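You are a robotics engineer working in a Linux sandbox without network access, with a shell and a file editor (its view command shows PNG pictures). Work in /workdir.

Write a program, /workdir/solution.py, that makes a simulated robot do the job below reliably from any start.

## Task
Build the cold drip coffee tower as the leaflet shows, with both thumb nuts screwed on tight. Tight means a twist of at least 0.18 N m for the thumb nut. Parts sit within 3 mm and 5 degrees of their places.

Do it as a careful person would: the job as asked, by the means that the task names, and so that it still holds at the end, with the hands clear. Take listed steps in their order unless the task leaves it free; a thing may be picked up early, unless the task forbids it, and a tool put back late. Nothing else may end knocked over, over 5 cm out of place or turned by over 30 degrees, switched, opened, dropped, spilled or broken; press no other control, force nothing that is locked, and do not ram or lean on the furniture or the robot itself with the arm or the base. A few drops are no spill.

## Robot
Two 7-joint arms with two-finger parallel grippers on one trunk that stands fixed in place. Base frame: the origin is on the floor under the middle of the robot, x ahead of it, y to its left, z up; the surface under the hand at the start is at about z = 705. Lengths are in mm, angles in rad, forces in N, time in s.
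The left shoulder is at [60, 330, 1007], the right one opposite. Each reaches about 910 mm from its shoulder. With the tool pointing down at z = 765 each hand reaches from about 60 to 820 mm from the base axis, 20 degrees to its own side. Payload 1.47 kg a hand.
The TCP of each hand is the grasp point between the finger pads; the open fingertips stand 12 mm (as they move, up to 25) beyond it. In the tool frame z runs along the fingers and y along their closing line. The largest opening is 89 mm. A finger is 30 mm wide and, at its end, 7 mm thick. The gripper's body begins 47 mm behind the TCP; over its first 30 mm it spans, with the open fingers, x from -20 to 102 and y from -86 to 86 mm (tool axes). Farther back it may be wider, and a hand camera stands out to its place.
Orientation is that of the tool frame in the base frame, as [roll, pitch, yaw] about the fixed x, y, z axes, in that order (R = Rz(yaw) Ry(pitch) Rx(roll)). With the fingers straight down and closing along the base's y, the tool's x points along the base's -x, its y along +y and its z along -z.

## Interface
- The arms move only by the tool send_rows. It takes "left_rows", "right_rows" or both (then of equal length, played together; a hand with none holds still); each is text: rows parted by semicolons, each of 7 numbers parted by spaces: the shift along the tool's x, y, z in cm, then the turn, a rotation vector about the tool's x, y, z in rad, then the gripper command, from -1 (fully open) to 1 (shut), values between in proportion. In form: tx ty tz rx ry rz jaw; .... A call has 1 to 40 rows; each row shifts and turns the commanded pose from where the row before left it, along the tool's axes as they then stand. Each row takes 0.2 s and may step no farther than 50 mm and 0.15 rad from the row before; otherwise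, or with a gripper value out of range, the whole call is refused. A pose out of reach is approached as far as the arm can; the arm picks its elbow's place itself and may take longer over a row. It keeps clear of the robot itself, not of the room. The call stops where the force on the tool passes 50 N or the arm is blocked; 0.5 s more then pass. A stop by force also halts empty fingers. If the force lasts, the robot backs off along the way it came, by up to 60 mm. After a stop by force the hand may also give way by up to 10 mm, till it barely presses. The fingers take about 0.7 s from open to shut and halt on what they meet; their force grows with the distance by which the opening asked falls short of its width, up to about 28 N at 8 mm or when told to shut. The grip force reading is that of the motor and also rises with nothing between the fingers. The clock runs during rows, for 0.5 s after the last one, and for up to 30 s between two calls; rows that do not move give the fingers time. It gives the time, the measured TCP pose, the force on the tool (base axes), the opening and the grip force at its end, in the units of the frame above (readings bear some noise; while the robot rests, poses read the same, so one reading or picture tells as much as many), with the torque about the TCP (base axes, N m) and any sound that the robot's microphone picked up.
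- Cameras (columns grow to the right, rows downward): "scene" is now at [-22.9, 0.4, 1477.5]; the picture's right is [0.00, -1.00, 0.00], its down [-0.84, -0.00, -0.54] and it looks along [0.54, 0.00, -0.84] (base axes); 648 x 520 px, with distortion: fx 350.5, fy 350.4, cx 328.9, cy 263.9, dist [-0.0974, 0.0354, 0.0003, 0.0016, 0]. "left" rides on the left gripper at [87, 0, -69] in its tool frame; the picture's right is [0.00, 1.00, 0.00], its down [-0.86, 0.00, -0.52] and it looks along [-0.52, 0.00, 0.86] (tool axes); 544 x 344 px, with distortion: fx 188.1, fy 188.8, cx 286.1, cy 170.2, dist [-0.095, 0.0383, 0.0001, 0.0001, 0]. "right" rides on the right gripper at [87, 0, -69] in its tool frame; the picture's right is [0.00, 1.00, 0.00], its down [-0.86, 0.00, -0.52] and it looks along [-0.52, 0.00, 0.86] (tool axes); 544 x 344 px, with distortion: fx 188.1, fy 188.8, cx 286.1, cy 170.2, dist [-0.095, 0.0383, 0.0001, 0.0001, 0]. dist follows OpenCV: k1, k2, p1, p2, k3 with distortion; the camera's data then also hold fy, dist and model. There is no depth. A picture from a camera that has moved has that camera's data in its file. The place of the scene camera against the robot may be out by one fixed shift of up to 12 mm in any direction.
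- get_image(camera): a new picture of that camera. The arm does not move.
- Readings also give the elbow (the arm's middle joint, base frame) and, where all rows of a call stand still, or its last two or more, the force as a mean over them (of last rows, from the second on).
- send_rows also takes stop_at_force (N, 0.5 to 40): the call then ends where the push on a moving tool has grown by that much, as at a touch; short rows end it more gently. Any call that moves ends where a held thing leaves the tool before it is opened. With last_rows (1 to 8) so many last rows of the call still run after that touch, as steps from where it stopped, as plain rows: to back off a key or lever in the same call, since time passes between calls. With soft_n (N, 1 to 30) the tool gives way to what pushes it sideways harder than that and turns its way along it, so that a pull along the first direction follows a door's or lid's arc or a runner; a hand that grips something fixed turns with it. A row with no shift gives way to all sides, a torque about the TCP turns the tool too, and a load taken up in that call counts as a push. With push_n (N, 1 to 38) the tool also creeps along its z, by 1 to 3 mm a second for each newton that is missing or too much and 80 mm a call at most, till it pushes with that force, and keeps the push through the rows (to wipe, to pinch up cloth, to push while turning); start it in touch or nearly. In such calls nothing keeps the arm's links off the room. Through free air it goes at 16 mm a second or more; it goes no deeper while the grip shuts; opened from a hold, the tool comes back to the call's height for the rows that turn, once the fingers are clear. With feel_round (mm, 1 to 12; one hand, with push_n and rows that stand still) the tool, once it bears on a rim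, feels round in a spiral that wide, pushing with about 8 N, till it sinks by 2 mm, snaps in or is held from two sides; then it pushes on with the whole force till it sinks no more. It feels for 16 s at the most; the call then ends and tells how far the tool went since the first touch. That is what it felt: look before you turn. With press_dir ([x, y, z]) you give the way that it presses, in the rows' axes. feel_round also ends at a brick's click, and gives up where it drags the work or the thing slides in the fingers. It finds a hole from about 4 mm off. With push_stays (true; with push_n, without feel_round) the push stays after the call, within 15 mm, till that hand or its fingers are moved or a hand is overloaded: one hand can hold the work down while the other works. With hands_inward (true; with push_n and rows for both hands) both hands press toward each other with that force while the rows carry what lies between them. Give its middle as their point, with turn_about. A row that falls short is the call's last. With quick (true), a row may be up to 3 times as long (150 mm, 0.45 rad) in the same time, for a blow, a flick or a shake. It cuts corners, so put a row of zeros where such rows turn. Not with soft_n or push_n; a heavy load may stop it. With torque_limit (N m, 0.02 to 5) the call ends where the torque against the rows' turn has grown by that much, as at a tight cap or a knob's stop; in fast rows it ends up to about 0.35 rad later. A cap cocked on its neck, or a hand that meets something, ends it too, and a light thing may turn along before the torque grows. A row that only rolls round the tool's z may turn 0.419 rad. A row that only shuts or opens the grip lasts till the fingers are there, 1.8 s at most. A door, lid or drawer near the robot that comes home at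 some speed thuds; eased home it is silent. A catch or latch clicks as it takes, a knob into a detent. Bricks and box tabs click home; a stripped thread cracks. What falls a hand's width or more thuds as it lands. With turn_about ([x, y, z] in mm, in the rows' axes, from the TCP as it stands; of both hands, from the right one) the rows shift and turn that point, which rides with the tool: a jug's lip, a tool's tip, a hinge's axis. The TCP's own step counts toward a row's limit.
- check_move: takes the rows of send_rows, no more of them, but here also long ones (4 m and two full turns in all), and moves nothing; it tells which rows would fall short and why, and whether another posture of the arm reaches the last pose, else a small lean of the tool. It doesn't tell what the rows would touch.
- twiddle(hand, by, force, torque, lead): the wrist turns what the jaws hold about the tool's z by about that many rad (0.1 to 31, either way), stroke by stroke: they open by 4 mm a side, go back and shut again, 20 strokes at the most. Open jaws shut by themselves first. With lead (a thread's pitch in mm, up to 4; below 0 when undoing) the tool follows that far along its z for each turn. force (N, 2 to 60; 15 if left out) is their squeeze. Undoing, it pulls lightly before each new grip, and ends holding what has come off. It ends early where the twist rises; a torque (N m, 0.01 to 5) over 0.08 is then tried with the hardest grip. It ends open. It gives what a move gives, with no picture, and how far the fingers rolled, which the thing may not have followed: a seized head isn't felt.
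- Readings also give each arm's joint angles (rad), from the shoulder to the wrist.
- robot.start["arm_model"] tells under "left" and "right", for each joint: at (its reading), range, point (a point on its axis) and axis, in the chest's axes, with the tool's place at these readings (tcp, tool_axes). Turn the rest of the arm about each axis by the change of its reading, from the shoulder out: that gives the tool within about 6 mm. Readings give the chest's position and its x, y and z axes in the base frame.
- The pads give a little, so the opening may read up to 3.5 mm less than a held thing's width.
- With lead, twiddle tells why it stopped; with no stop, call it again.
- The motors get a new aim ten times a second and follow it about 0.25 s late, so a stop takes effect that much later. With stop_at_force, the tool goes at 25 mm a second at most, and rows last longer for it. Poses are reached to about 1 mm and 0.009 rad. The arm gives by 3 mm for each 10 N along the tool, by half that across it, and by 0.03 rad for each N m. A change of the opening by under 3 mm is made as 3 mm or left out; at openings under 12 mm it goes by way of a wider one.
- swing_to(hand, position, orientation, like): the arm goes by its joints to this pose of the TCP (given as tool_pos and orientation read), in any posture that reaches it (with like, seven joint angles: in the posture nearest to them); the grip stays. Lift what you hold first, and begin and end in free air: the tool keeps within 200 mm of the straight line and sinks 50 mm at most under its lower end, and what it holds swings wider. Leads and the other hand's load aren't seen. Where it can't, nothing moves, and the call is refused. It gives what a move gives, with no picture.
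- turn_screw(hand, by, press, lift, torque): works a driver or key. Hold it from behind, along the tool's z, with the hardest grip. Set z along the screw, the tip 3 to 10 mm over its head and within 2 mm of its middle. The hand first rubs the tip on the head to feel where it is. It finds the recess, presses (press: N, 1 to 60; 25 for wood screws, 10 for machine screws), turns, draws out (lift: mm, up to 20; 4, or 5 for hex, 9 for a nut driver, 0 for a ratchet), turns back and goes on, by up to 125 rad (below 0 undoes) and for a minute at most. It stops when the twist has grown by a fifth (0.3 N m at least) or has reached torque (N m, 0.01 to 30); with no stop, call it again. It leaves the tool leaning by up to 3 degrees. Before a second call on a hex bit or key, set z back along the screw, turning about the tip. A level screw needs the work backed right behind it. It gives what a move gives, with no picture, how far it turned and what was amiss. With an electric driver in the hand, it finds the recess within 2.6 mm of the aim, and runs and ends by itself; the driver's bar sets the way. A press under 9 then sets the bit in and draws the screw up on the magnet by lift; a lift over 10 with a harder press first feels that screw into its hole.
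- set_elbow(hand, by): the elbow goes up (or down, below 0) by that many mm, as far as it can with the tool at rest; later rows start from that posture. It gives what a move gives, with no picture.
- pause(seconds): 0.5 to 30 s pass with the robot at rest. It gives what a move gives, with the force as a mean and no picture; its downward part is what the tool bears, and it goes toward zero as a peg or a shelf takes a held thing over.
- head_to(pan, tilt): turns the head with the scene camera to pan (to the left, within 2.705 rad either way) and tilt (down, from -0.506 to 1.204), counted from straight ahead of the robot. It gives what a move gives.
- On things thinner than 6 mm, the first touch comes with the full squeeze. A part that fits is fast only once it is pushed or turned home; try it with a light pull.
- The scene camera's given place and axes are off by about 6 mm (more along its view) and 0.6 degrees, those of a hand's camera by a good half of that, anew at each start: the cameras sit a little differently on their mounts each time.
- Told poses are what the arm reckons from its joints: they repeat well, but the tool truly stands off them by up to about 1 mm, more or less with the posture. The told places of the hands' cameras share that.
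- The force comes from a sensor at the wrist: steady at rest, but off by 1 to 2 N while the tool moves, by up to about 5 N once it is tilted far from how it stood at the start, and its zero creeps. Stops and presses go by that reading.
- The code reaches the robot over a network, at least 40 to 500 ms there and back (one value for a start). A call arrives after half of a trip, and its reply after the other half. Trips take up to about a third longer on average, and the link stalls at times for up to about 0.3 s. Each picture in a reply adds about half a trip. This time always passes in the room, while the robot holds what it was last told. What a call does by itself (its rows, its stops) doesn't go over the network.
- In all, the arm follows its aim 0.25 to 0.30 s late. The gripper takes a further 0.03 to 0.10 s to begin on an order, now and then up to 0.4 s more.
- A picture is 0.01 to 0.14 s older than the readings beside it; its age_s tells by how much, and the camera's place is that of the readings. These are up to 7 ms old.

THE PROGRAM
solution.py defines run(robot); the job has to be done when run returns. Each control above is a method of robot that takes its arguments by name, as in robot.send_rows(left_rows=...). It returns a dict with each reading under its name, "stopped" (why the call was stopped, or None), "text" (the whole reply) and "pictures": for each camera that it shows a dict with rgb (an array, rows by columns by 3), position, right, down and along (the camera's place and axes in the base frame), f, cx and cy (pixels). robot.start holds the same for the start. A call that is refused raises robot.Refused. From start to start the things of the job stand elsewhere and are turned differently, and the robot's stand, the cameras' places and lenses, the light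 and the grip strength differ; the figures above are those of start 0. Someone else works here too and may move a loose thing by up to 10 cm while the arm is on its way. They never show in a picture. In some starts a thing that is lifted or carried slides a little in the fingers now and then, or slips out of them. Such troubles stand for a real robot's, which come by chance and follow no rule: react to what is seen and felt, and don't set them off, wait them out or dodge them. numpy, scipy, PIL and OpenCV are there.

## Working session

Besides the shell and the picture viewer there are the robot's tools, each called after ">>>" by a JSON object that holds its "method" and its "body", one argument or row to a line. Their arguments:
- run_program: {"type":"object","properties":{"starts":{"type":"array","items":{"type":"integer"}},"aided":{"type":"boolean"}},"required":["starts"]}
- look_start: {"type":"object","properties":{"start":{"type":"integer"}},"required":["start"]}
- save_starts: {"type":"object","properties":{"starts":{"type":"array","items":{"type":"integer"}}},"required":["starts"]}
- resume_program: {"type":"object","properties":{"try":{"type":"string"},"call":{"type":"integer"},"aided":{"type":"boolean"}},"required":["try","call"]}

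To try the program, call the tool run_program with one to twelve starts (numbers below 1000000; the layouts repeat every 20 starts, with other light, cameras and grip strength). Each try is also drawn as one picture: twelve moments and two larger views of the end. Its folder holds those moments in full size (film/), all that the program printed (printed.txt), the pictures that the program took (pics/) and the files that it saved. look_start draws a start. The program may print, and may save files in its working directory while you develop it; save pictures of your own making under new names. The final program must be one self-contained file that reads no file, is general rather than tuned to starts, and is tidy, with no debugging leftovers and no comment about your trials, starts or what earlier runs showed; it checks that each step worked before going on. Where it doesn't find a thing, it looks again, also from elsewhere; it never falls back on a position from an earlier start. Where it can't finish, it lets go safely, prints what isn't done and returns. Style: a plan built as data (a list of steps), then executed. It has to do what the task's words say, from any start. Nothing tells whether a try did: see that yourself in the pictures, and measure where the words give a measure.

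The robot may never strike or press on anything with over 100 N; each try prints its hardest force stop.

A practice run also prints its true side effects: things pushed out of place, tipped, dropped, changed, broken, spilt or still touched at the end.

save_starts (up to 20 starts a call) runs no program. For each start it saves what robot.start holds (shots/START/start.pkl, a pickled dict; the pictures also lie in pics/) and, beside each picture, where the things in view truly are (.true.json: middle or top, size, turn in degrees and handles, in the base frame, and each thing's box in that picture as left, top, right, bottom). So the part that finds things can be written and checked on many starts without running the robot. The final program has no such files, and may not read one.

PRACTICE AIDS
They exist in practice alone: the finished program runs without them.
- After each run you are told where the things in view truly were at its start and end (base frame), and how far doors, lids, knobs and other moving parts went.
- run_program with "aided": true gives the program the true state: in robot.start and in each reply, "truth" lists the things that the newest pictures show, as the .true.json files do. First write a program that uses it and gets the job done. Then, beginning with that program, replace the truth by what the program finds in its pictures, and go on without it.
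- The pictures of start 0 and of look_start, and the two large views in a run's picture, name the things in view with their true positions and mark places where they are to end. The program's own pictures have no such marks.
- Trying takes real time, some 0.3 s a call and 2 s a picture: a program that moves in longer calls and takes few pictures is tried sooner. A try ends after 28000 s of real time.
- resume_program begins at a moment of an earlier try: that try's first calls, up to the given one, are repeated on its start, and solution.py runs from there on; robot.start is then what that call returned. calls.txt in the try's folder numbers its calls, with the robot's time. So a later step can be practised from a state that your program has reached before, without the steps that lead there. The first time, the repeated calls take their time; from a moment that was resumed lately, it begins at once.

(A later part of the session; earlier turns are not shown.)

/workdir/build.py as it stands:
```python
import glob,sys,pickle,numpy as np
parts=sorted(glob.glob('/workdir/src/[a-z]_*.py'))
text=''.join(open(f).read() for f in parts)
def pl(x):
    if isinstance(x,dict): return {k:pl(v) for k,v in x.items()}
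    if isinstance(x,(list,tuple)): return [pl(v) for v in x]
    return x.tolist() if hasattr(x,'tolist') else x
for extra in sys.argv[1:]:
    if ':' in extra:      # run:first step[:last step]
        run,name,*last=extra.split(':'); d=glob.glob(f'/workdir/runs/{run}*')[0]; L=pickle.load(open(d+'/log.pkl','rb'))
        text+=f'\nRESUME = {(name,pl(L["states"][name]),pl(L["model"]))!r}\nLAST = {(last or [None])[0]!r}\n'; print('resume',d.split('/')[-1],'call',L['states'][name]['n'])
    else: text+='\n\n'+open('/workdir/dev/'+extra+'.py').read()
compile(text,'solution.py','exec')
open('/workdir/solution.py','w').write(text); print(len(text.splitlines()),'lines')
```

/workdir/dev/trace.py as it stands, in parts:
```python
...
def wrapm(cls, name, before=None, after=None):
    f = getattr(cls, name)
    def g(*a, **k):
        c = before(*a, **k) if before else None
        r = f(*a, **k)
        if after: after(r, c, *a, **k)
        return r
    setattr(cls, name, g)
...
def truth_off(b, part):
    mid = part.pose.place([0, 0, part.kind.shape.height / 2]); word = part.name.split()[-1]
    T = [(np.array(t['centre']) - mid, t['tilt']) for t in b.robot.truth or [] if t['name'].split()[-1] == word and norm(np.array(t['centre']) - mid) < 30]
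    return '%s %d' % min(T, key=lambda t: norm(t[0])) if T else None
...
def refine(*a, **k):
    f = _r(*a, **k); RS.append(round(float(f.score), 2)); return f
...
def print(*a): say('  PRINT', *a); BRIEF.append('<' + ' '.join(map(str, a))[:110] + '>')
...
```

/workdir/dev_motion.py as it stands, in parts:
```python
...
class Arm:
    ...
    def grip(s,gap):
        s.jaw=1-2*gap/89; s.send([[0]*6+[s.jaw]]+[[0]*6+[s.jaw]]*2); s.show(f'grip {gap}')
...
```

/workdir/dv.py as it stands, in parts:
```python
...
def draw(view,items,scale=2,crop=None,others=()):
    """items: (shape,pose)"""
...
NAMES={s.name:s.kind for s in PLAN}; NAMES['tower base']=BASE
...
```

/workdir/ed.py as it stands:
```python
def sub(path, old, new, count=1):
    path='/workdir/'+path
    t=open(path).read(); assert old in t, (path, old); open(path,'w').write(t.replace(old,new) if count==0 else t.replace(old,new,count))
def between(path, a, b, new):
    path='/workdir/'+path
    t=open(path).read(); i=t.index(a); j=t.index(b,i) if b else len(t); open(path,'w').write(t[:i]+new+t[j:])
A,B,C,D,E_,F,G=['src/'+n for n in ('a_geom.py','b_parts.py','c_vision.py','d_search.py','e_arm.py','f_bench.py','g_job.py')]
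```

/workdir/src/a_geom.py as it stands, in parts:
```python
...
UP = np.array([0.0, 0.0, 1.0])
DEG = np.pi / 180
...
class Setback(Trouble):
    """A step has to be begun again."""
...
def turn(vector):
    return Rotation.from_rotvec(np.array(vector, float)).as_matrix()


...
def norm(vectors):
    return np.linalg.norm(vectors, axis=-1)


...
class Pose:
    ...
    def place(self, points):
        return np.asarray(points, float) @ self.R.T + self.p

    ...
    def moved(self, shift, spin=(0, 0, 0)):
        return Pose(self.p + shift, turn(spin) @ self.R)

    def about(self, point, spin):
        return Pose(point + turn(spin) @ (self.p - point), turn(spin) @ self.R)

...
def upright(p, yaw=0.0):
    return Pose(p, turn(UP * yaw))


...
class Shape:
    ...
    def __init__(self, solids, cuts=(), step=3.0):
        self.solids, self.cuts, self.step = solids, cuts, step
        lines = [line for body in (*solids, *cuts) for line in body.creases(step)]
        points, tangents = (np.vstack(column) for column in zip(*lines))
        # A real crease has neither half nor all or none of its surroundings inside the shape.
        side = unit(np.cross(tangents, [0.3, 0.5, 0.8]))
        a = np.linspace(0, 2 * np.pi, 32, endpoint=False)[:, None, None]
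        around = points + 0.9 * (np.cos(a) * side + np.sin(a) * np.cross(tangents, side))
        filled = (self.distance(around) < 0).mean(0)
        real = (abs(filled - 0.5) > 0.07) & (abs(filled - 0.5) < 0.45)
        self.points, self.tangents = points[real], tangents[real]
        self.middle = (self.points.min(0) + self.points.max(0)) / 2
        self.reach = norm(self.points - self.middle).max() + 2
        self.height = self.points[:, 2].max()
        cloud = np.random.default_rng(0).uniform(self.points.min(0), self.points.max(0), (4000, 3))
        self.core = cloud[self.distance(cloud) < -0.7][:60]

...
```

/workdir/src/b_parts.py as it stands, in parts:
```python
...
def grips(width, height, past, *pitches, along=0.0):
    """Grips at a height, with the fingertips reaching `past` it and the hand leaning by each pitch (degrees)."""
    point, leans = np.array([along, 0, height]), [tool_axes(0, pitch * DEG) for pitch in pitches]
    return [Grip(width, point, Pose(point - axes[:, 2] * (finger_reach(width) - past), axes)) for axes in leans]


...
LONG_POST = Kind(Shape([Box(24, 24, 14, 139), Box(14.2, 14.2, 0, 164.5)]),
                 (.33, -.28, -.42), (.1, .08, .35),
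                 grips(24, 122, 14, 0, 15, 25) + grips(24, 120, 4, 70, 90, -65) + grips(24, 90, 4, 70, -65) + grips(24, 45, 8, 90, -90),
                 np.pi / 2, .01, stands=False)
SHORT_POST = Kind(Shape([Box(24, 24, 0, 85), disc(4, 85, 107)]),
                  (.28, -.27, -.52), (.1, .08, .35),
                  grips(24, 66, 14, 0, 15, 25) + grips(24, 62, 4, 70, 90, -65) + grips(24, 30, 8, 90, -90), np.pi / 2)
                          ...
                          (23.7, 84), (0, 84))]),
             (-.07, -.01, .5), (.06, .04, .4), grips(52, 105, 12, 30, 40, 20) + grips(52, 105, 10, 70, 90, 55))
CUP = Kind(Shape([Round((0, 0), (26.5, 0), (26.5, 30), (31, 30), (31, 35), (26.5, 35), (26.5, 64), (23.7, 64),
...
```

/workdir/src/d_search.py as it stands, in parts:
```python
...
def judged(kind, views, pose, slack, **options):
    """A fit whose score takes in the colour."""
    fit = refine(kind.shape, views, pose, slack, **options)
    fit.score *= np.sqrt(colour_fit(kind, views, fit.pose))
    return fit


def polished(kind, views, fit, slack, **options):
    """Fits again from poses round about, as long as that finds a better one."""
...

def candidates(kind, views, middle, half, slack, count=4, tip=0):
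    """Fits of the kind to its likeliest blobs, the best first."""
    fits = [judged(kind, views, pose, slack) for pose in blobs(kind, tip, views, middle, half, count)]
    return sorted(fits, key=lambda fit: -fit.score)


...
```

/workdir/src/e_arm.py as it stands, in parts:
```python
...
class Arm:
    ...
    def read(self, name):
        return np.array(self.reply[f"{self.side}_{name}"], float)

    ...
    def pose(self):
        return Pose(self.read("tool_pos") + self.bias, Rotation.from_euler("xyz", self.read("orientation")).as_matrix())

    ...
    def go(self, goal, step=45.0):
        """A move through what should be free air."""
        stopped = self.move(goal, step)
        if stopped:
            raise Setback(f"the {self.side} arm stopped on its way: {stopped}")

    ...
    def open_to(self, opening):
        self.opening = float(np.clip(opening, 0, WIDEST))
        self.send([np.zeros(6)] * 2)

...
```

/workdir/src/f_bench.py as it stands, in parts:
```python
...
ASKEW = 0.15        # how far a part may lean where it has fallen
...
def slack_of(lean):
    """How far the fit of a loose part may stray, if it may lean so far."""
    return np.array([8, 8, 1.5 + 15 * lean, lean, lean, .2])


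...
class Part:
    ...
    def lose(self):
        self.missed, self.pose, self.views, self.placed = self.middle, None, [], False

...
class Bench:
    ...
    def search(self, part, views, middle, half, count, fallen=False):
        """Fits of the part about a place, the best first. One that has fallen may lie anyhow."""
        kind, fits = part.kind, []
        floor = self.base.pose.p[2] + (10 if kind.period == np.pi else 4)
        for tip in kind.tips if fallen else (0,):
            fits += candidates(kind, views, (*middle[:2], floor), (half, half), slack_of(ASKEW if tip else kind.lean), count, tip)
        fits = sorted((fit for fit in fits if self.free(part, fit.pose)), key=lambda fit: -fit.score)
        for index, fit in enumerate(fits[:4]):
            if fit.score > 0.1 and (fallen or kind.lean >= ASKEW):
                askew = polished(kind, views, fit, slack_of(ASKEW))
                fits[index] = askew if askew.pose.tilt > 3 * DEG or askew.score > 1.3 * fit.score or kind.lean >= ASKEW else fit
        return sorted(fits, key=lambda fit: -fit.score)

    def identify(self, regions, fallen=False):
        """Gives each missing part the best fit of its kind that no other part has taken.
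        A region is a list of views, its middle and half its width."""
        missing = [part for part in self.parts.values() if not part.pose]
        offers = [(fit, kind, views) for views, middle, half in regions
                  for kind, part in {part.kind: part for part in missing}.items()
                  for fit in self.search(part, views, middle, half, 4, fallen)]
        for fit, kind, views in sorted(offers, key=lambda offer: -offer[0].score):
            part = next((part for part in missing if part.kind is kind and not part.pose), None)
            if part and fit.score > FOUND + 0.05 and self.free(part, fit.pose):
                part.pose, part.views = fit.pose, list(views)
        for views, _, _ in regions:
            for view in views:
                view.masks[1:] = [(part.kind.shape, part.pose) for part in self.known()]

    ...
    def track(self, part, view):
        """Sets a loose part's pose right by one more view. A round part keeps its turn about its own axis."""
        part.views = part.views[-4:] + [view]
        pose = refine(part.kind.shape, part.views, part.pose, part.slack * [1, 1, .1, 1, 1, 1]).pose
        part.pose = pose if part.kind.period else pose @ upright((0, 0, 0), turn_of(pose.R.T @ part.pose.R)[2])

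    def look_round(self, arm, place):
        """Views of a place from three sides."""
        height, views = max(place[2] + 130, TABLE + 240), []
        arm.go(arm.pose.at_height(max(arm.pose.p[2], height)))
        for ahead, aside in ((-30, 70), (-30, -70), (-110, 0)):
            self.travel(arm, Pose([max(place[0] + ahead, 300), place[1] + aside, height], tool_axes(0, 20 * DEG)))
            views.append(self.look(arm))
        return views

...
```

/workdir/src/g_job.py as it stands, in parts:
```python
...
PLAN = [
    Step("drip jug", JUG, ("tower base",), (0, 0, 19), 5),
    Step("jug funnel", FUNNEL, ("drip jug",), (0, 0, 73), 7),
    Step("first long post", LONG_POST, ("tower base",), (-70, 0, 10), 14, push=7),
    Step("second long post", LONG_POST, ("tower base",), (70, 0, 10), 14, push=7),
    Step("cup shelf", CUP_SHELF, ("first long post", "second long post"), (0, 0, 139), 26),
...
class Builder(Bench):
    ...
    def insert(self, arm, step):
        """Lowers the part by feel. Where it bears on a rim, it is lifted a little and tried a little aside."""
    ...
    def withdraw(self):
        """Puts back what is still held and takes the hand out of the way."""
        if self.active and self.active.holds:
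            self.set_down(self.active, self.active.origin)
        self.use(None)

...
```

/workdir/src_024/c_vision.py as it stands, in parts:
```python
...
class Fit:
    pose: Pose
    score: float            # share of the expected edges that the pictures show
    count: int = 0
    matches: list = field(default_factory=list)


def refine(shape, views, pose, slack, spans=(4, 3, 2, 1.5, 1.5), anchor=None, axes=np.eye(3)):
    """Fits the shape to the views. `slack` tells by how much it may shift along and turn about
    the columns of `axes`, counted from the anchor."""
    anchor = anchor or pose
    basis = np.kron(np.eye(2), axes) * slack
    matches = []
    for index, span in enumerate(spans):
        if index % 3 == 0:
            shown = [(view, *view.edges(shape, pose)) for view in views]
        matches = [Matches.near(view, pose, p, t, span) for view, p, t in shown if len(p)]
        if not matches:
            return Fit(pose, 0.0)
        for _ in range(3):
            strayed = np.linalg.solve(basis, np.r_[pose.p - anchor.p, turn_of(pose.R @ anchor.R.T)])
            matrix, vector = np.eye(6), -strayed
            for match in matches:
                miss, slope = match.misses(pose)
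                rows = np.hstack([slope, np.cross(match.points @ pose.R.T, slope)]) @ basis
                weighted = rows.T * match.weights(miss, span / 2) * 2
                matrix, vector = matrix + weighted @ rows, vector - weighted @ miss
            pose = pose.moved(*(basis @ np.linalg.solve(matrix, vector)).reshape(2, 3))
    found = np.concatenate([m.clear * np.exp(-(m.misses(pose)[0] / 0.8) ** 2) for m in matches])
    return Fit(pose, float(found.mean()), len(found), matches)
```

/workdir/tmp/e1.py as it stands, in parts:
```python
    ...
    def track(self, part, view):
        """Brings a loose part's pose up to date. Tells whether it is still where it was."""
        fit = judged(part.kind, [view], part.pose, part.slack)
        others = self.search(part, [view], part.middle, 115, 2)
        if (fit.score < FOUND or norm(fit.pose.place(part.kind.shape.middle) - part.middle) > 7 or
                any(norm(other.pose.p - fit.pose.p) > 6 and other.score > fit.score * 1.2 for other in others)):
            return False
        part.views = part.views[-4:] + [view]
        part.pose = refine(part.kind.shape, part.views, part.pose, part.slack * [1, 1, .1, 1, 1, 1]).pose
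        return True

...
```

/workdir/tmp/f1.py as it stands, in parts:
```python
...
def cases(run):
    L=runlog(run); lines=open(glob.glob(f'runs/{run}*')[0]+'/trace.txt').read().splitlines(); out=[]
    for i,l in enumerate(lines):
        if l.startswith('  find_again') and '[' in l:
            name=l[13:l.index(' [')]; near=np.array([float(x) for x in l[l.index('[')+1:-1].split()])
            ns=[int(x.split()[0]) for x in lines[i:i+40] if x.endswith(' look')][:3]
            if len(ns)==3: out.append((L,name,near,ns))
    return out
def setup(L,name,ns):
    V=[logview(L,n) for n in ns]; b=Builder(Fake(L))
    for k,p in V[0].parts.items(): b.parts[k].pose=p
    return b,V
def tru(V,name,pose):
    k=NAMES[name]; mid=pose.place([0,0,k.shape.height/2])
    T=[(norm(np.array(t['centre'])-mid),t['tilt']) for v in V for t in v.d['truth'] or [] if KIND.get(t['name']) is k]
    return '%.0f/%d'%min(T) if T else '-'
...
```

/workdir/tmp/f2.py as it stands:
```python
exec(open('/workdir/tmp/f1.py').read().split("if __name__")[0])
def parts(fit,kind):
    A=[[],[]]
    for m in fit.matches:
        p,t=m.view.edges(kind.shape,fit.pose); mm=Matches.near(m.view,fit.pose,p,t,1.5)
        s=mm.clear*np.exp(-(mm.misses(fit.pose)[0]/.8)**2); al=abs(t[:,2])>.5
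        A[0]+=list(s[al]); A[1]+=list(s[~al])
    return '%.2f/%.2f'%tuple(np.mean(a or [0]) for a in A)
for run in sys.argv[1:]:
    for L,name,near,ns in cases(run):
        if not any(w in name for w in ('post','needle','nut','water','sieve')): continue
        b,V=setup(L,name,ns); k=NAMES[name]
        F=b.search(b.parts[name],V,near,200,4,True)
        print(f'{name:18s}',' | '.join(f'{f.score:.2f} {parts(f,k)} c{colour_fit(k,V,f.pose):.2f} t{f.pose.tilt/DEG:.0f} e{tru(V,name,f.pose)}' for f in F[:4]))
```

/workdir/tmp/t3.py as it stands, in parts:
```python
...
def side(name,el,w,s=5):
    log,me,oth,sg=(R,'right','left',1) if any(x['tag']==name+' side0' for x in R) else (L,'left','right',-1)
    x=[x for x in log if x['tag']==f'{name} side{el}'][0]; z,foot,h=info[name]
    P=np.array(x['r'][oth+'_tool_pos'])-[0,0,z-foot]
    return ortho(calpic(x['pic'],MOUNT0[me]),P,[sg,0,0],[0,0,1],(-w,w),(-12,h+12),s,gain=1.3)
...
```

View /workdir/tmp/v1.png

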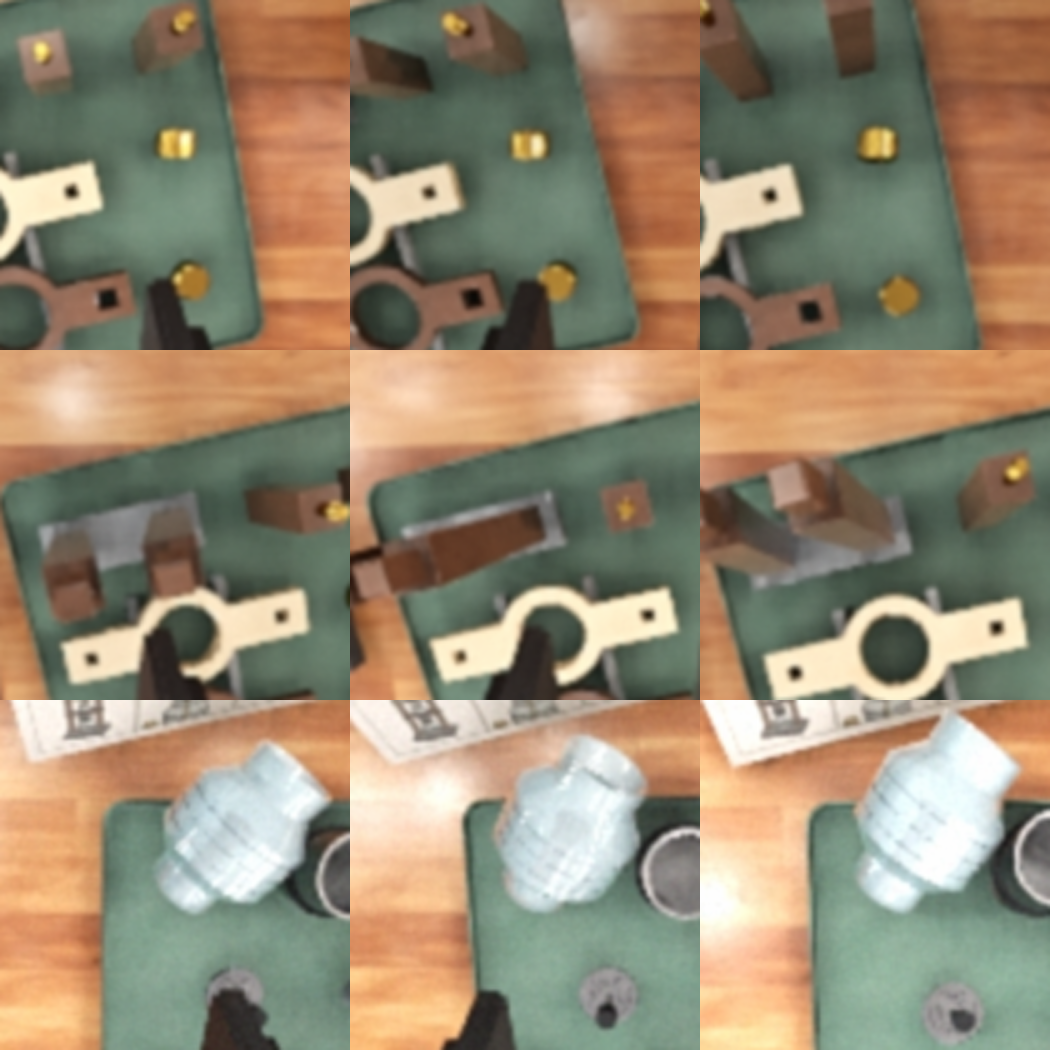

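```bash
cd /workdir && cat > tmp/e43.py <<'EOF'
import sys; sys.path.insert(0,'/workdir')
from ed import *
sub(A,'''        self.solids, self.cuts, self.step = solids, cuts, step
''','''        self.solids, self.cuts, self.step = solids, cuts, step
        self.round = all(isinstance(body, Round) for body in solids)
''')
sub(C,'''                rows = np.hstack([slope, np.cross(match.points @ pose.R.T, slope)]) @ basis
''','''                turning = np.cross(match.points, slope @ pose.R) * [1, 1, not shape.round]
                rows = np.hstack([slope, turning @ pose.R.T]) @ basis
''')
sub(F,'''        """Sets a loose part's pose right by one more view. A round part keeps its turn about its own axis."""''','''        """Sets a loose part's pose right by one more view."""''')
between(F,'''        pose = refine(part.kind.shape, part.views, part.pose, part.slack * [1, 1, .1''','''
    def look_round''','''        part.pose = refine(part.kind.shape, part.views, part.pose, part.slack * [1, 1, .1, 1, 1, 1]).pose
''')
sub(B,"grips(52, 105, 10, 70, 90, 55))","grips(52, 105, 10, 70, 90, 55), tips=(0, 62, 90))")
EOF
python3 tmp/e43.py; (OMP_NUM_THREADS=1 python3 tmp/f2.py 026_start9 > tmp/f1a.txt & OMP_NUM_THREADS=1 python3 tmp/f2.py 026_start10 > tmp/f1b.txt; wait; cat tmp/f1a.txt tmp/f1b.txt)
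```

```text
first long post    0.40 0.56/0.50 c0.54 t98 e3/97 | 0.40 0.56/0.50 c0.54 t97 e3/97 | 0.35 0.54/0.41 c0.49 t83 e13/97 | 0.34 0.52/0.36 c0.53 t82 e3/97
second long post   0.35 0.61/0.52 c0.36 t1 e2/0 | 0.10 0.17/0.26 c0.23 t0 e196/0 | 0.07 0.15/0.22 c0.19 t1 e197/0
sieve disc         0.58 0.77/0.68 c0.70 t0 e2/0 | 0.17 0.14/0.54 c0.11 t109 e125/0 | 0.07 0.21/0.15 c0.15 t113 e126/0
first short post   0.31 0.50/0.51 c0.39 t0 e3/0 | 0.25 0.37/0.27 c0.53 t95 e170/0 | 0.22 0.29/0.37 c0.45 t100 e183/0 | 0.07 0.08/0.13 c0.50 t0 e191/0
second short post  0.41 0.57/0.62 c0.48 t39 e3/39 | 0.28 0.56/0.20 c0.31 t10 e45/39
first thumb nut    0.48 0.53/0.54 c0.73 t163 e11/0 | 0.42 0.49/0.50 c0.73 t0 e4/0 | 0.39 0.50/0.46 c0.71 t83 e6/0 | 0.39 0.49/0.44 c0.70 t102 e5/0
second thumb nut   0.43 0.46/0.52 c0.69 t0 e72/0 | 0.39 0.47/0.47 c0.68 t102 e73/0 | 0.37 0.53/0.40 c0.71 t94 e74/0 | 0.21 0.47/0.33 c0.30 t68 e70/0
water flask        0.53 0.68/0.62 c0.71 t0 e2/0 | 0.21 0.25/0.27 c0.63 t90 e16/0 | 0.20 0.26/0.25 c0.66 t92 e13/0 | 0.20 0.27/0.22 c0.68 t87 e12/0
valve needle       0.34 0.52/0.40 c0.47 t1 e5/5 | 0.31 0.72/0.18 c0.26 t90 e214/5 | 0.30 0.71/0.15 c0.26 t90 e212/5 | 0.26 0.63/0.16 c0.23 t90 e117/5
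first long post    0.18 0.29/0.34 c0.33 t0 e14/11 | 0.17 0.41/0.13 c0.29 t91 e200/0 | 0.17 0.40/0.13 c0.29 t88 e205/0 | 0.17 0.39/0.13 c0.30 t90 e212/0
second long post   0.34 0.58/0.54 c0.35 t0 e1/0 | 0.16 0.31/0.23 c0.31 t89 e90/0 | 0.12 0.26/0.04 c0.38 t94 e249/0 | 0.10 0.22/0.06 c0.36 t86 e239/0
sieve disc         0.59 0.76/0.66 c0.76 t0 e2/0 | 0.25 0.39/0.38 c0.41 t119 e226/0 | 0.22 0.62/0.29 c0.32 t98 e205/0 | 0.22 0.34/0.35 c0.40 t109 e225/0
first short post   0.30 0.45/0.51 c0.41 t0 e2/0 | 0.22 0.31/0.31 c0.48 t97 e183/0 | 0.20 0.35/0.17 c0.46 t89 e187/0 | 0.19 0.34/0.14 c0.44 t90 e189/0
second short post  0.28 0.47/0.50 c0.34 t0 e1/0 | 0.11 0.65/0.43 c0.03 t88 e137/0 | 0.10 0.54/0.63 c0.03 t83 e128/0 | 0.09 0.63/0.34 c0.03 t92 e122/0
first thumb nut    0.41 0.09/0.45 c0.74 t4 e1/0 | 0.37 0.55/0.39 c0.75 t97 e5/0 | 0.35 0.43/0.38 c0.74 t92 e2/0 | 0.34 0.44/0.37 c0.74 t92 e9/0
second thumb nut   0.37 0.53/0.48 c0.54 t90 e98/0 | 0.36 0.36/0.51 c0.55 t92 e99/0 | 0.25 0.27/0.38 c0.48 t48 e104/0
water flask        0.50 0.55/0.54 c0.86 t61 e2/62 | 0.31 0.45/0.30 c0.85 t66 e2/62 | 0.29 0.40/0.26 c0.85 t89 e4/62 | 0.28 0.38/0.26 c0.84 t89 e5/62
valve needle       0.43 0.61/0.59 c0.50 t2 e1/3 | 0.29 0.68/0.20 c0.26 t89 e126/3 | 0.28 0.70/0.17 c0.24 t89 e119/3 | 0.28 0.70/0.17 c0.24 t89 e116/3
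```

```bash
cd /workdir && cat > tmp/e44.py <<'EOF'
import sys; sys.path.insert(0,'/workdir')
from ed import *
sub(C,'''    count: int = 0
''','''    count: int = 0
    crosswise: float = 1.0  # how well the edges across the part's axis show, against all its edges
''')
sub(C,'''    return Fit(pose, float(found.mean()), len(found), matches)
''','''    across = np.concatenate([abs(tangents[:, 2]) < 0.5 for _, _, tangents in shown])
    return Fit(pose, float(found.mean()), len(found), found @ across / (found.mean() * across.sum() + 1e-9), matches)
''')
sub(D,'''def candidates(''','''def leaning(kind, views, fit, slack):
    """The best of this fit and of those with the same top and the foot to any side."""
    top = fit.pose.place(UP * kind.shape.height)
    spins = [lean * upright((0, 0, 0), way * 45 * DEG).R[0] for lean in (0.12, 0.28, 0.55) for way in range(8)]
    return max([fit] + [judged(kind, views, fit.pose.about(top, spin), slack) for spin in spins], key=lambda fit: fit.score)


def candidates(''')
between(F,'''        for index, fit in enumerate(fits[:4]):''','''    def identify''','''        for index, fit in enumerate(fits[:4]):
            if fit.score > 0.1 and (fallen or kind.lean >= ASKEW):
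                level = fit.pose.tilt < 3 * DEG and kind.lean < ASKEW
                askew = leaning(kind, views, fit, slack_of(ASKEW)) if level and kind.shape.height > 100 else fit
                askew = polished(kind, views, askew, slack_of(ASKEW))
                gain = (1.15 if askew.pose.tilt > 3 * DEG else 1.3) if level else 0
                if askew.score > gain * fit.score and askew.pose.tilt < 130 * DEG:
                    fits[index] = askew
        for fit in fits:
            if fit.pose.tilt > 45 * DEG:        # the long edges of a lying part suit any rim
                fit.score *= min(1.0, 1.2 * fit.crosswise)
        return sorted(fits, key=lambda fit: -fit.score)

''')
EOF
python3 tmp/e44.py; (OMP_NUM_THREADS=1 python3 tmp/f1.py 026_start9 > tmp/f1a.txt & OMP_NUM_THREADS=1 python3 tmp/f1.py 026_start10 > tmp/f1b.txt; wait; cat tmp/f1a.txt tmp/f1b.txt | cut -c1-110)
cat > dev/topple.py <<'EOF'

TOPPLE = {}
_pick = Builder.pick
def _topple(b, part, arm, grip, taken):
    _pick(b, part, arm, grip, taken)
    if part.name in TOPPLE:
        up, spin = TOPPLE.pop(part.name)
        arm.go(arm.pose.moved(UP * up)); arm.go(arm.pose.about(arm.pose.p, np.array(spin) * DEG))
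        arm.holds = None; part.pose = arm.pose @ arm.held; part.lose()
        arm.open_to(grip.width + 6); time.sleep(2)
        raise Setback('toppled')
Builder.pick = _topple
_persist = Builder.persist
def _goon(b, title, action):
    try: return _persist(b, title, action)
    except Trouble as t:
        print('TROUBLE', t)
        if 'post' in title or 'shelf' in title or title in ('survey', 'withdrawing'): raise
        _persist(b, 'withdrawing', lambda k: b.withdraw()); b.active = b.arms[0]
        step = next(s for s in PLAN if s.name == title)
        for s in PLAN:
            if title in s.onto: SKIP.add(s.name)
SKIP = set()
Builder.persist = lambda b, title, action: None if title in SKIP else _goon(b, title, action)
wrapm(Bench, 'find_again', after=lambda r, c, b, p: BRIEF.append(f'[tilt {p.pose.tilt / DEG:.0f} true {truth_off(b, p)}]'))
EOF
cat > dev/t1.py <<'EOF'
TOPPLE.update({'drip jug': (50, (0, -45, 0)), 'first long post': (40, (0, 25, 0)), 'grounds cup': (50, (0, -50, 0)), 'first short post': (20, (0, 30, 0)),
               'first thumb nut': (30, (0, -50, 0)), 'water flask': (50, (-40, 0, 0)), 'valve needle': (110, (0, 25, 0))})
EOF
python3 build.py trace topple t1 "027_start107:drip jug"
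```

```text
drip jug            8s 0.58 n920 t0 d1 e3/0 | 0.29 n706 t113 d5 e13/0 | 0.29 n642 t96 d8 e12/0 | 0.24 n678 t10
jug funnel          1s 0.38 n462 t0 d1 e2/0 | 0.09 n457 t0 d19 e19/0
first long post     7s 0.40 n664 t98 d97 e3/97 | 0.40 n664 t97 d97 e3/97 | 0.35 n666 t83 d86 e13/97 | 0.31 n64
second long post    5s 0.35 n586 t1 d1 e2/0 | 0.10 n633 t0 d195 e196/0 | 0.07 n562 t1 d197 e197/0
cup shelf           7s 0.43 n1235 t2 d45 e2/0 | 0.43 n1228 t5 d45 e2/0 | 0.19 n1238 t3 d53 e14/0 | 0.18 n1260 
grounds cup        13s 0.56 n791 t1 d1 e2/0 | 0.55 n790 t0 d1 e2/0 | 0.22 n730 t105 d12 e12/0 | 0.21 n738 t107
sieve disc          4s 0.58 n555 t0 d1 e2/0 | 0.17 n231 t109 d124 e125/0 | 0.07 n264 t113 d126 e126/0
cup lid             4s 0.69 n465 t1 d1 e2/0 | 0.69 n462 t1 d1 e2/0 | 0.69 n466 t0 d1 e2/0 | 0.68 n465 t1 d1 e2
first short post    7s 0.31 n516 t0 d1 e3/0 | 0.24 n466 t95 d164 e170/0 | 0.22 n493 t100 d174 e183/0 | 0.07 n5
second short post   7s 0.35 n185 t10 d81 e45/39 | 0.21 n449 t9 d41 e4/39
flask shelf         9s 0.74 n1211 t1 d7 e3/0 | 0.74 n1211 t1 d7 e3/0 | 0.74 n1209 t1 d7 e3/0 | 0.74 n1231 t1 d
first thumb nut     3s 0.42 n350 t0 d2 e4/0 | 0.39 n329 t83 d3 e6/0 | 0.39 n322 t102 d2 e5/0 | 0.13 n325 t100 
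second thumb nut    4s 0.43 n350 t0 d6 e72/0 | 0.39 n325 t102 d5 e73/0 | 0.37 n327 t94 d5 e74/0 | 0.21 n332 t6
water flask         9s 0.53 n888 t0 d1 e2/0 | 0.21 n926 t90 d12 e16/0 | 0.20 n944 t92 d12 e13/0 | 0.20 n924 t8
valve needle        6s 0.34 n613 t1 d6 e5/5 | 0.16 n716 t92 d113 e130/5 | 0.15 n736 t93 d216 e224/5 | 0.13 n71
drip jug            6s 0.56 n919 t0 d1 e2/0 | 0.28 n675 t107 d6 e11/0 | 0.26 n762 t88 d20 e19/0 | 0.26 n679 t1
jug funnel          1s 0.42 n461 t0 d1 e1/0 | 0.13 n459 t0 d18 e18/0
first long post     8s 0.40 n600 t11 d15 e1/11 | 0.09 n623 t90 d236 e212/0 | 0.08 n626 t88 d227 e205/0 | 0.08 
second long post    7s 0.34 n548 t0 d0 e1/0 | 0.16 n610 t89 d63 e90/0 | 0.06 n472 t92 d79 e111/0 | 0.06 n200 t
cup shelf           8s 0.55 n1256 t4 d6 e2/0 | 0.55 n1256 t4 d6 e2/0 | 0.19 n1242 t1 d9 e17/0 | 0.19 n1196 t3 
grounds cup        12s 0.55 n795 t1 d2 e1/0 | 0.55 n796 t0 d2 e2/0 | 0.24 n729 t115 d12 e12/0 | 0.19 n842 t85 
sieve disc          5s 0.59 n554 t0 d2 e2/0 | 0.25 n439 t119 d224 e226/0 | 0.22 n408 t109 d224 e225/0 | 0.20 n
cup lid             2s 0.59 n465 t2 d1 e1/0 | 0.59 n465 t2 d1 e1/0 | 0.58 n466 t0 d1 e1/0
first short post    6s 0.30 n517 t0 d0 e2/0 | 0.22 n478 t97 d178 e183/0 | 0.18 n491 t94 d177 e183/0 | 0.14 n50
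second short post   6s 0.28 n517 t0 d0 e1/0 | 0.11 n156 t88 d129 e137/0 | 0.10 n132 t83 d122 e128/0 | 0.09 n18
first thumb nut     4s 0.41 n350 t4 d1 e1/0 | 0.37 n324 t97 d1 e5/0 | 0.35 n326 t92 d0 e2/0 | 0.34 n327 t92 d4
second thumb nut    2s 0.37 n333 t90 d21 e98/0 | 0.36 n328 t92 d22 e99/0 | 0.25 n367 t48 d26 e104/0
water flask         8s 0.50 n1041 t61 d42 e2/62 | 0.31 n969 t66 d44 e2/62 | 0.29 n923 t89 d40 e4/62 | 0.28 n99
valve needle        8s 0.43 n610 t2 d2 e1/3 | 0.12 n737 t89 d111 e126/3 | 0.10 n739 t89 d99 e116/3 | 0.10 n737
flask lid           3s 0.66 n383 t0 d1 e3/0 | 0.18 n383 t12 d19 e20/0 | 0.13 n381 t17 d19 e20/0 | 0.10 n386 t0
resume 027_start107 call 45
1554 lines
```

```bash
cd /workdir && cat > tmp/f3.py <<'EOF'
exec(open('/workdir/tmp/f1.py').read().split("if __name__")[0])
SHORT_POST.tips=LONG_POST.tips=(0,45,90)
for run in ('026_start9','026_start10'):
    for L,name,near,ns in cases(run):
        if 'post' not in name: continue
        b,V=setup(L,name,ns); t0=time.time()
        F=b.search(b.parts[name],V,near,200,4,True)
        print(f'{name:18s}{time.time()-t0:3.0f}s',' | '.join(f'{f.score:.2f} n{f.count} t{f.pose.tilt/DEG:.0f} d{norm((f.pose.place(NAMES[name].shape.middle)-near)[:2]):.0f} e{tru(V,name,f.pose)}' for f in F[:4]))
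        if run=='026_start9' and name=='second short post':
            cv2.imwrite('tmp/v1.png',np.hstack([draw(v,[(SHORT_POST.shape,f.pose) for f in F[:2]],scale=3)[150:800,450:1100] for v in V[:2]]))
EOF
OMP_NUM_THREADS=1 python3 tmp/f3.py
```

```text
first long post    10s 0.40 n664 t98 d97 e3/97 | 0.40 n664 t97 d97 e3/97 | 0.35 n666 t83 d86 e13/97 | 0.31 n647 t82 d97 e3/97
second long post    9s 0.35 n586 t1 d1 e2/0 | 0.16 n652 t44 d35 e43/0 | 0.10 n633 t0 d195 e196/0 | 0.08 n558 t43 d45 e50/0
first short post   12s 0.31 n516 t0 d1 e3/0 | 0.24 n466 t95 d164 e170/0 | 0.17 n526 t45 d207 e207/0 | 0.16 n538 t44 d200 e200/0
second short post  11s 0.35 n185 t10 d81 e45/39 | 0.21 n449 t9 d41 e4/39 | 0.10 n473 t46 d126 e98/39 | 0.09 n449 t43 d137 e119/39
first long post    11s 0.40 n600 t11 d15 e1/11 | 0.09 n485 t46 d56 e60/11 | 0.09 n623 t90 d236 e212/0 | 0.08 n626 t88 d227 e205/0
second long post   10s 0.34 n548 t0 d0 e1/0 | 0.16 n610 t89 d63 e90/0 | 0.08 n465 t44 d158 e145/11 | 0.06 n472 t92 d79 e111/0
first short post   11s 0.30 n517 t0 d0 e2/0 | 0.22 n478 t97 d178 e183/0 | 0.18 n491 t94 d177 e183/0 | 0.14 n504 t90 d184 e189/0
second short post  12s 0.28 n517 t0 d0 e1/0 | 0.15 n402 t44 d189 e190/0 | 0.14 n370 t44 d187 e188/0 | 0.11 n156 t88 d129 e137/0
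```

View /workdir/tmp/v1.png

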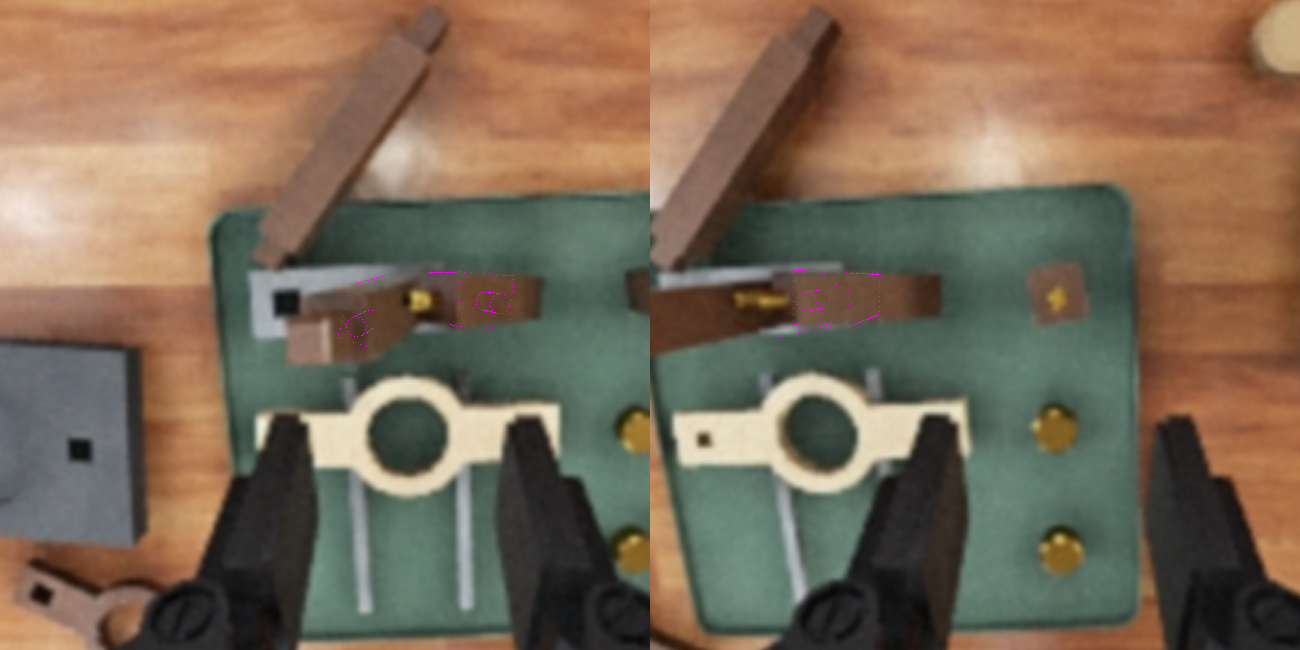

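```bash
cd /workdir && cat > tmp/e45.py <<'EOF'
import sys; sys.path.insert(0,'/workdir')
from ed import *
between(D,'def leaning(','def candidates(','''def leaning(kind, views, fit, slack):
    """The best of this fit and of those that lean to any side: a little about the top, or far about the middle."""
    top, middle = fit.pose.place([UP * kind.shape.height, kind.shape.middle])
    starts = [fit.pose.about(pivot, lean * turn(UP * way * 45 * DEG)[0])
              for pivot, lean in ((top, 0.12), (top, 0.28), (middle, 0.45), (middle, 0.7)) for way in range(8)]
    return max([fit] + [judged(kind, views, pose, slack) for pose in starts], key=lambda fit: fit.score)


''')
sub(F,'''        for fit in fits:
            if fit.pose.tilt > 45 * DEG:        # the long edges of a lying part suit any rim
                fit.score *= min(1.0, 1.2 * fit.crosswise)
''','''        for fit in fits if fallen else ():
            fit.score *= min(1.0, 1.6 * fit.count / max(other.count + 1 for other in fits))     # mostly hidden
            if fit.pose.tilt > 45 * DEG:        # the long edges of a lying part suit any rim
                fit.score *= min(1.0, 1.2 * fit.crosswise)
''')
EOF
python3 tmp/e45.py; sed -i '/^SHORT_POST.tips/d' tmp/f3.py; OMP_NUM_THREADS=1 python3 tmp/f3.py | cut -c1-120; python3 build.py trace topple t1 "027_start107:drip jug"
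```

```text
first long post     8s 0.40 n664 t98 d97 e3/97 | 0.40 n664 t97 d97 e3/97 | 0.35 n666 t83 d86 e13/97 | 0.31 n647 t82 d97 
second long post    5s 0.35 n586 t1 d1 e2/0 | 0.10 n633 t0 d195 e196/0 | 0.07 n562 t1 d197 e197/0
first short post    7s 0.31 n516 t0 d1 e3/0 | 0.24 n466 t95 d164 e170/0 | 0.22 n493 t100 d174 e183/0 | 0.07 n535 t0 d192
second short post   8s 0.41 n362 t39 d38 e3/39 | 0.28 n185 t10 d81 e45/39
first long post     8s 0.40 n600 t11 d15 e1/11 | 0.09 n623 t90 d236 e212/0 | 0.08 n626 t88 d227 e205/0 | 0.08 n621 t91 d
second long post    7s 0.34 n548 t0 d0 e1/0 | 0.16 n610 t89 d63 e90/0 | 0.06 n472 t92 d79 e111/0 | 0.04 n512 t86 d229 e2
first short post    6s 0.30 n517 t0 d0 e2/0 | 0.22 n478 t97 d178 e183/0 | 0.18 n491 t94 d177 e183/0 | 0.14 n504 t90 d184
second short post   6s 0.28 n517 t0 d0 e1/0 | 0.05 n183 t92 d112 e122/0 | 0.05 n156 t88 d129 e137/0 | 0.04 n238 t86 d103
resume 027_start107 call 45
1556 lines
```

>>> {"method": "resume_program", "body": {
  "try": "027_start107",
  "call": 45,
  "aided": true
}}

```text
start 107: the program ran to its end; ended at 1344 s after 748 calls; force stops 0; side effects: none; picture: runs/032_start107/film.png
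truly, at the start (base frame, mm): tower base middle [470.0, 14.0, 717.0], turned -96.0 degrees; long post middle [537.0, -170.0, 792.0], turned -90.0 degrees; short post middle [538.0, -310.0, 762.0], turned -90.0 degrees; long post middle [538.0, -240.0, 792.0], turned -90.0 degrees; short post middle [538.0, -380.0, 762.0], turned -90.0 degrees; drip jug middle [556.0, 198.0, 749.0], turned -91.0 degrees; jug funnel middle [373.0, 210.0, 719.0], turned -91.0 degrees; cup shelf middle [351.0, -198.0, 723.0], turned 91.0 degrees; grounds cup middle [562.0, 300.0, 741.0], turned -91.0 degrees; sieve disc middle [466.0, 352.0, 734.0], turned -91.0 degrees; cup lid middle [375.0, 304.0, 719.0], turned -91.0 degrees; flask shelf middle [458.0, -235.0, 723.0], turned -90.0 degrees; water flask middle [561.0, 402.0, 761.0], turned -91.0 degrees; valve needle middle [467.0, 253.0, 775.0], turned -91.0 degrees; flask lid middle [377.0, 399.0, 719.0], turned -91.0 degrees; thumb nut middle [373.0, -376.0, 718.0], turned -90.0 degrees
truly, at the end (base frame, mm): tower base middle [470.0, 14.0, 717.0], turned -96.0 degrees; long post middle [478.0, 84.0, 797.0], turned -9.0 degrees; short post middle [478.0, 84.0, 919.0], turned -99.0 degrees; long post middle [462.0, -55.0, 797.0], turned 83.0 degrees; short post middle [462.0, -55.0, 919.0], turned -9.0 degrees; drip jug middle [471.0, 14.0, 763.0], turned -112.0 degrees; jug funnel middle [471.0, 15.0, 806.0], turned -99.0 degrees; cup shelf middle [470.0, 15.0, 860.0], turned 83.0 degrees; grounds cup middle [531.0, 273.0, 740.0], turned -140.0 degrees; sieve disc middle [466.0, 352.0, 734.0], turned -91.0 degrees; cup lid middle [375.0, 304.0, 719.0], turned -91.0 degrees; flask shelf middle [471.0, 15.0, 957.0], turned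 83.0 degrees; water flask middle [471.0, 15.0, 993.0], turned 132.0 degrees; valve needle middle [448.0, 188.0, 714.0], turned 74.0 degrees; flask lid middle [471.0, 15.0, 1048.0], turned -112.0 degrees; thumb nut middle [462.0, -55.0, 972.0], turned 96.0 degrees
<drip jug: toppled>, [tilt 11 true [-0.2  0.6  0.7] 11], <first long post: toppled>, [tilt 89 true [ 0.5  1.3 -2.1] 90], <first long post: the left arm finds no free way>, first long post -1.9 x4, <grounds cup: toppled>, [tilt 79 true [1.1 0.4 2.6] 81], <TROUBLE the grounds cup is out of reach>, <first short post: toppled>, [tilt 0 true [0.2 0.9 1. ] 0], flask shelf 1.6, <first thumb nut: toppled>, [tilt 87 true [1.3 0.2 5.2] 90], 0.25/17, 0.25/18, <water flask: toppled>, [tilt 62 true [-0.5 -0.1  1.2] 62], <valve needle: toppled>, [tilt 89 true [ 0.5 -0.7 -1.7] 88], <TROUBLE the valve needle is out of reach>, END, <The tower is built.>
```

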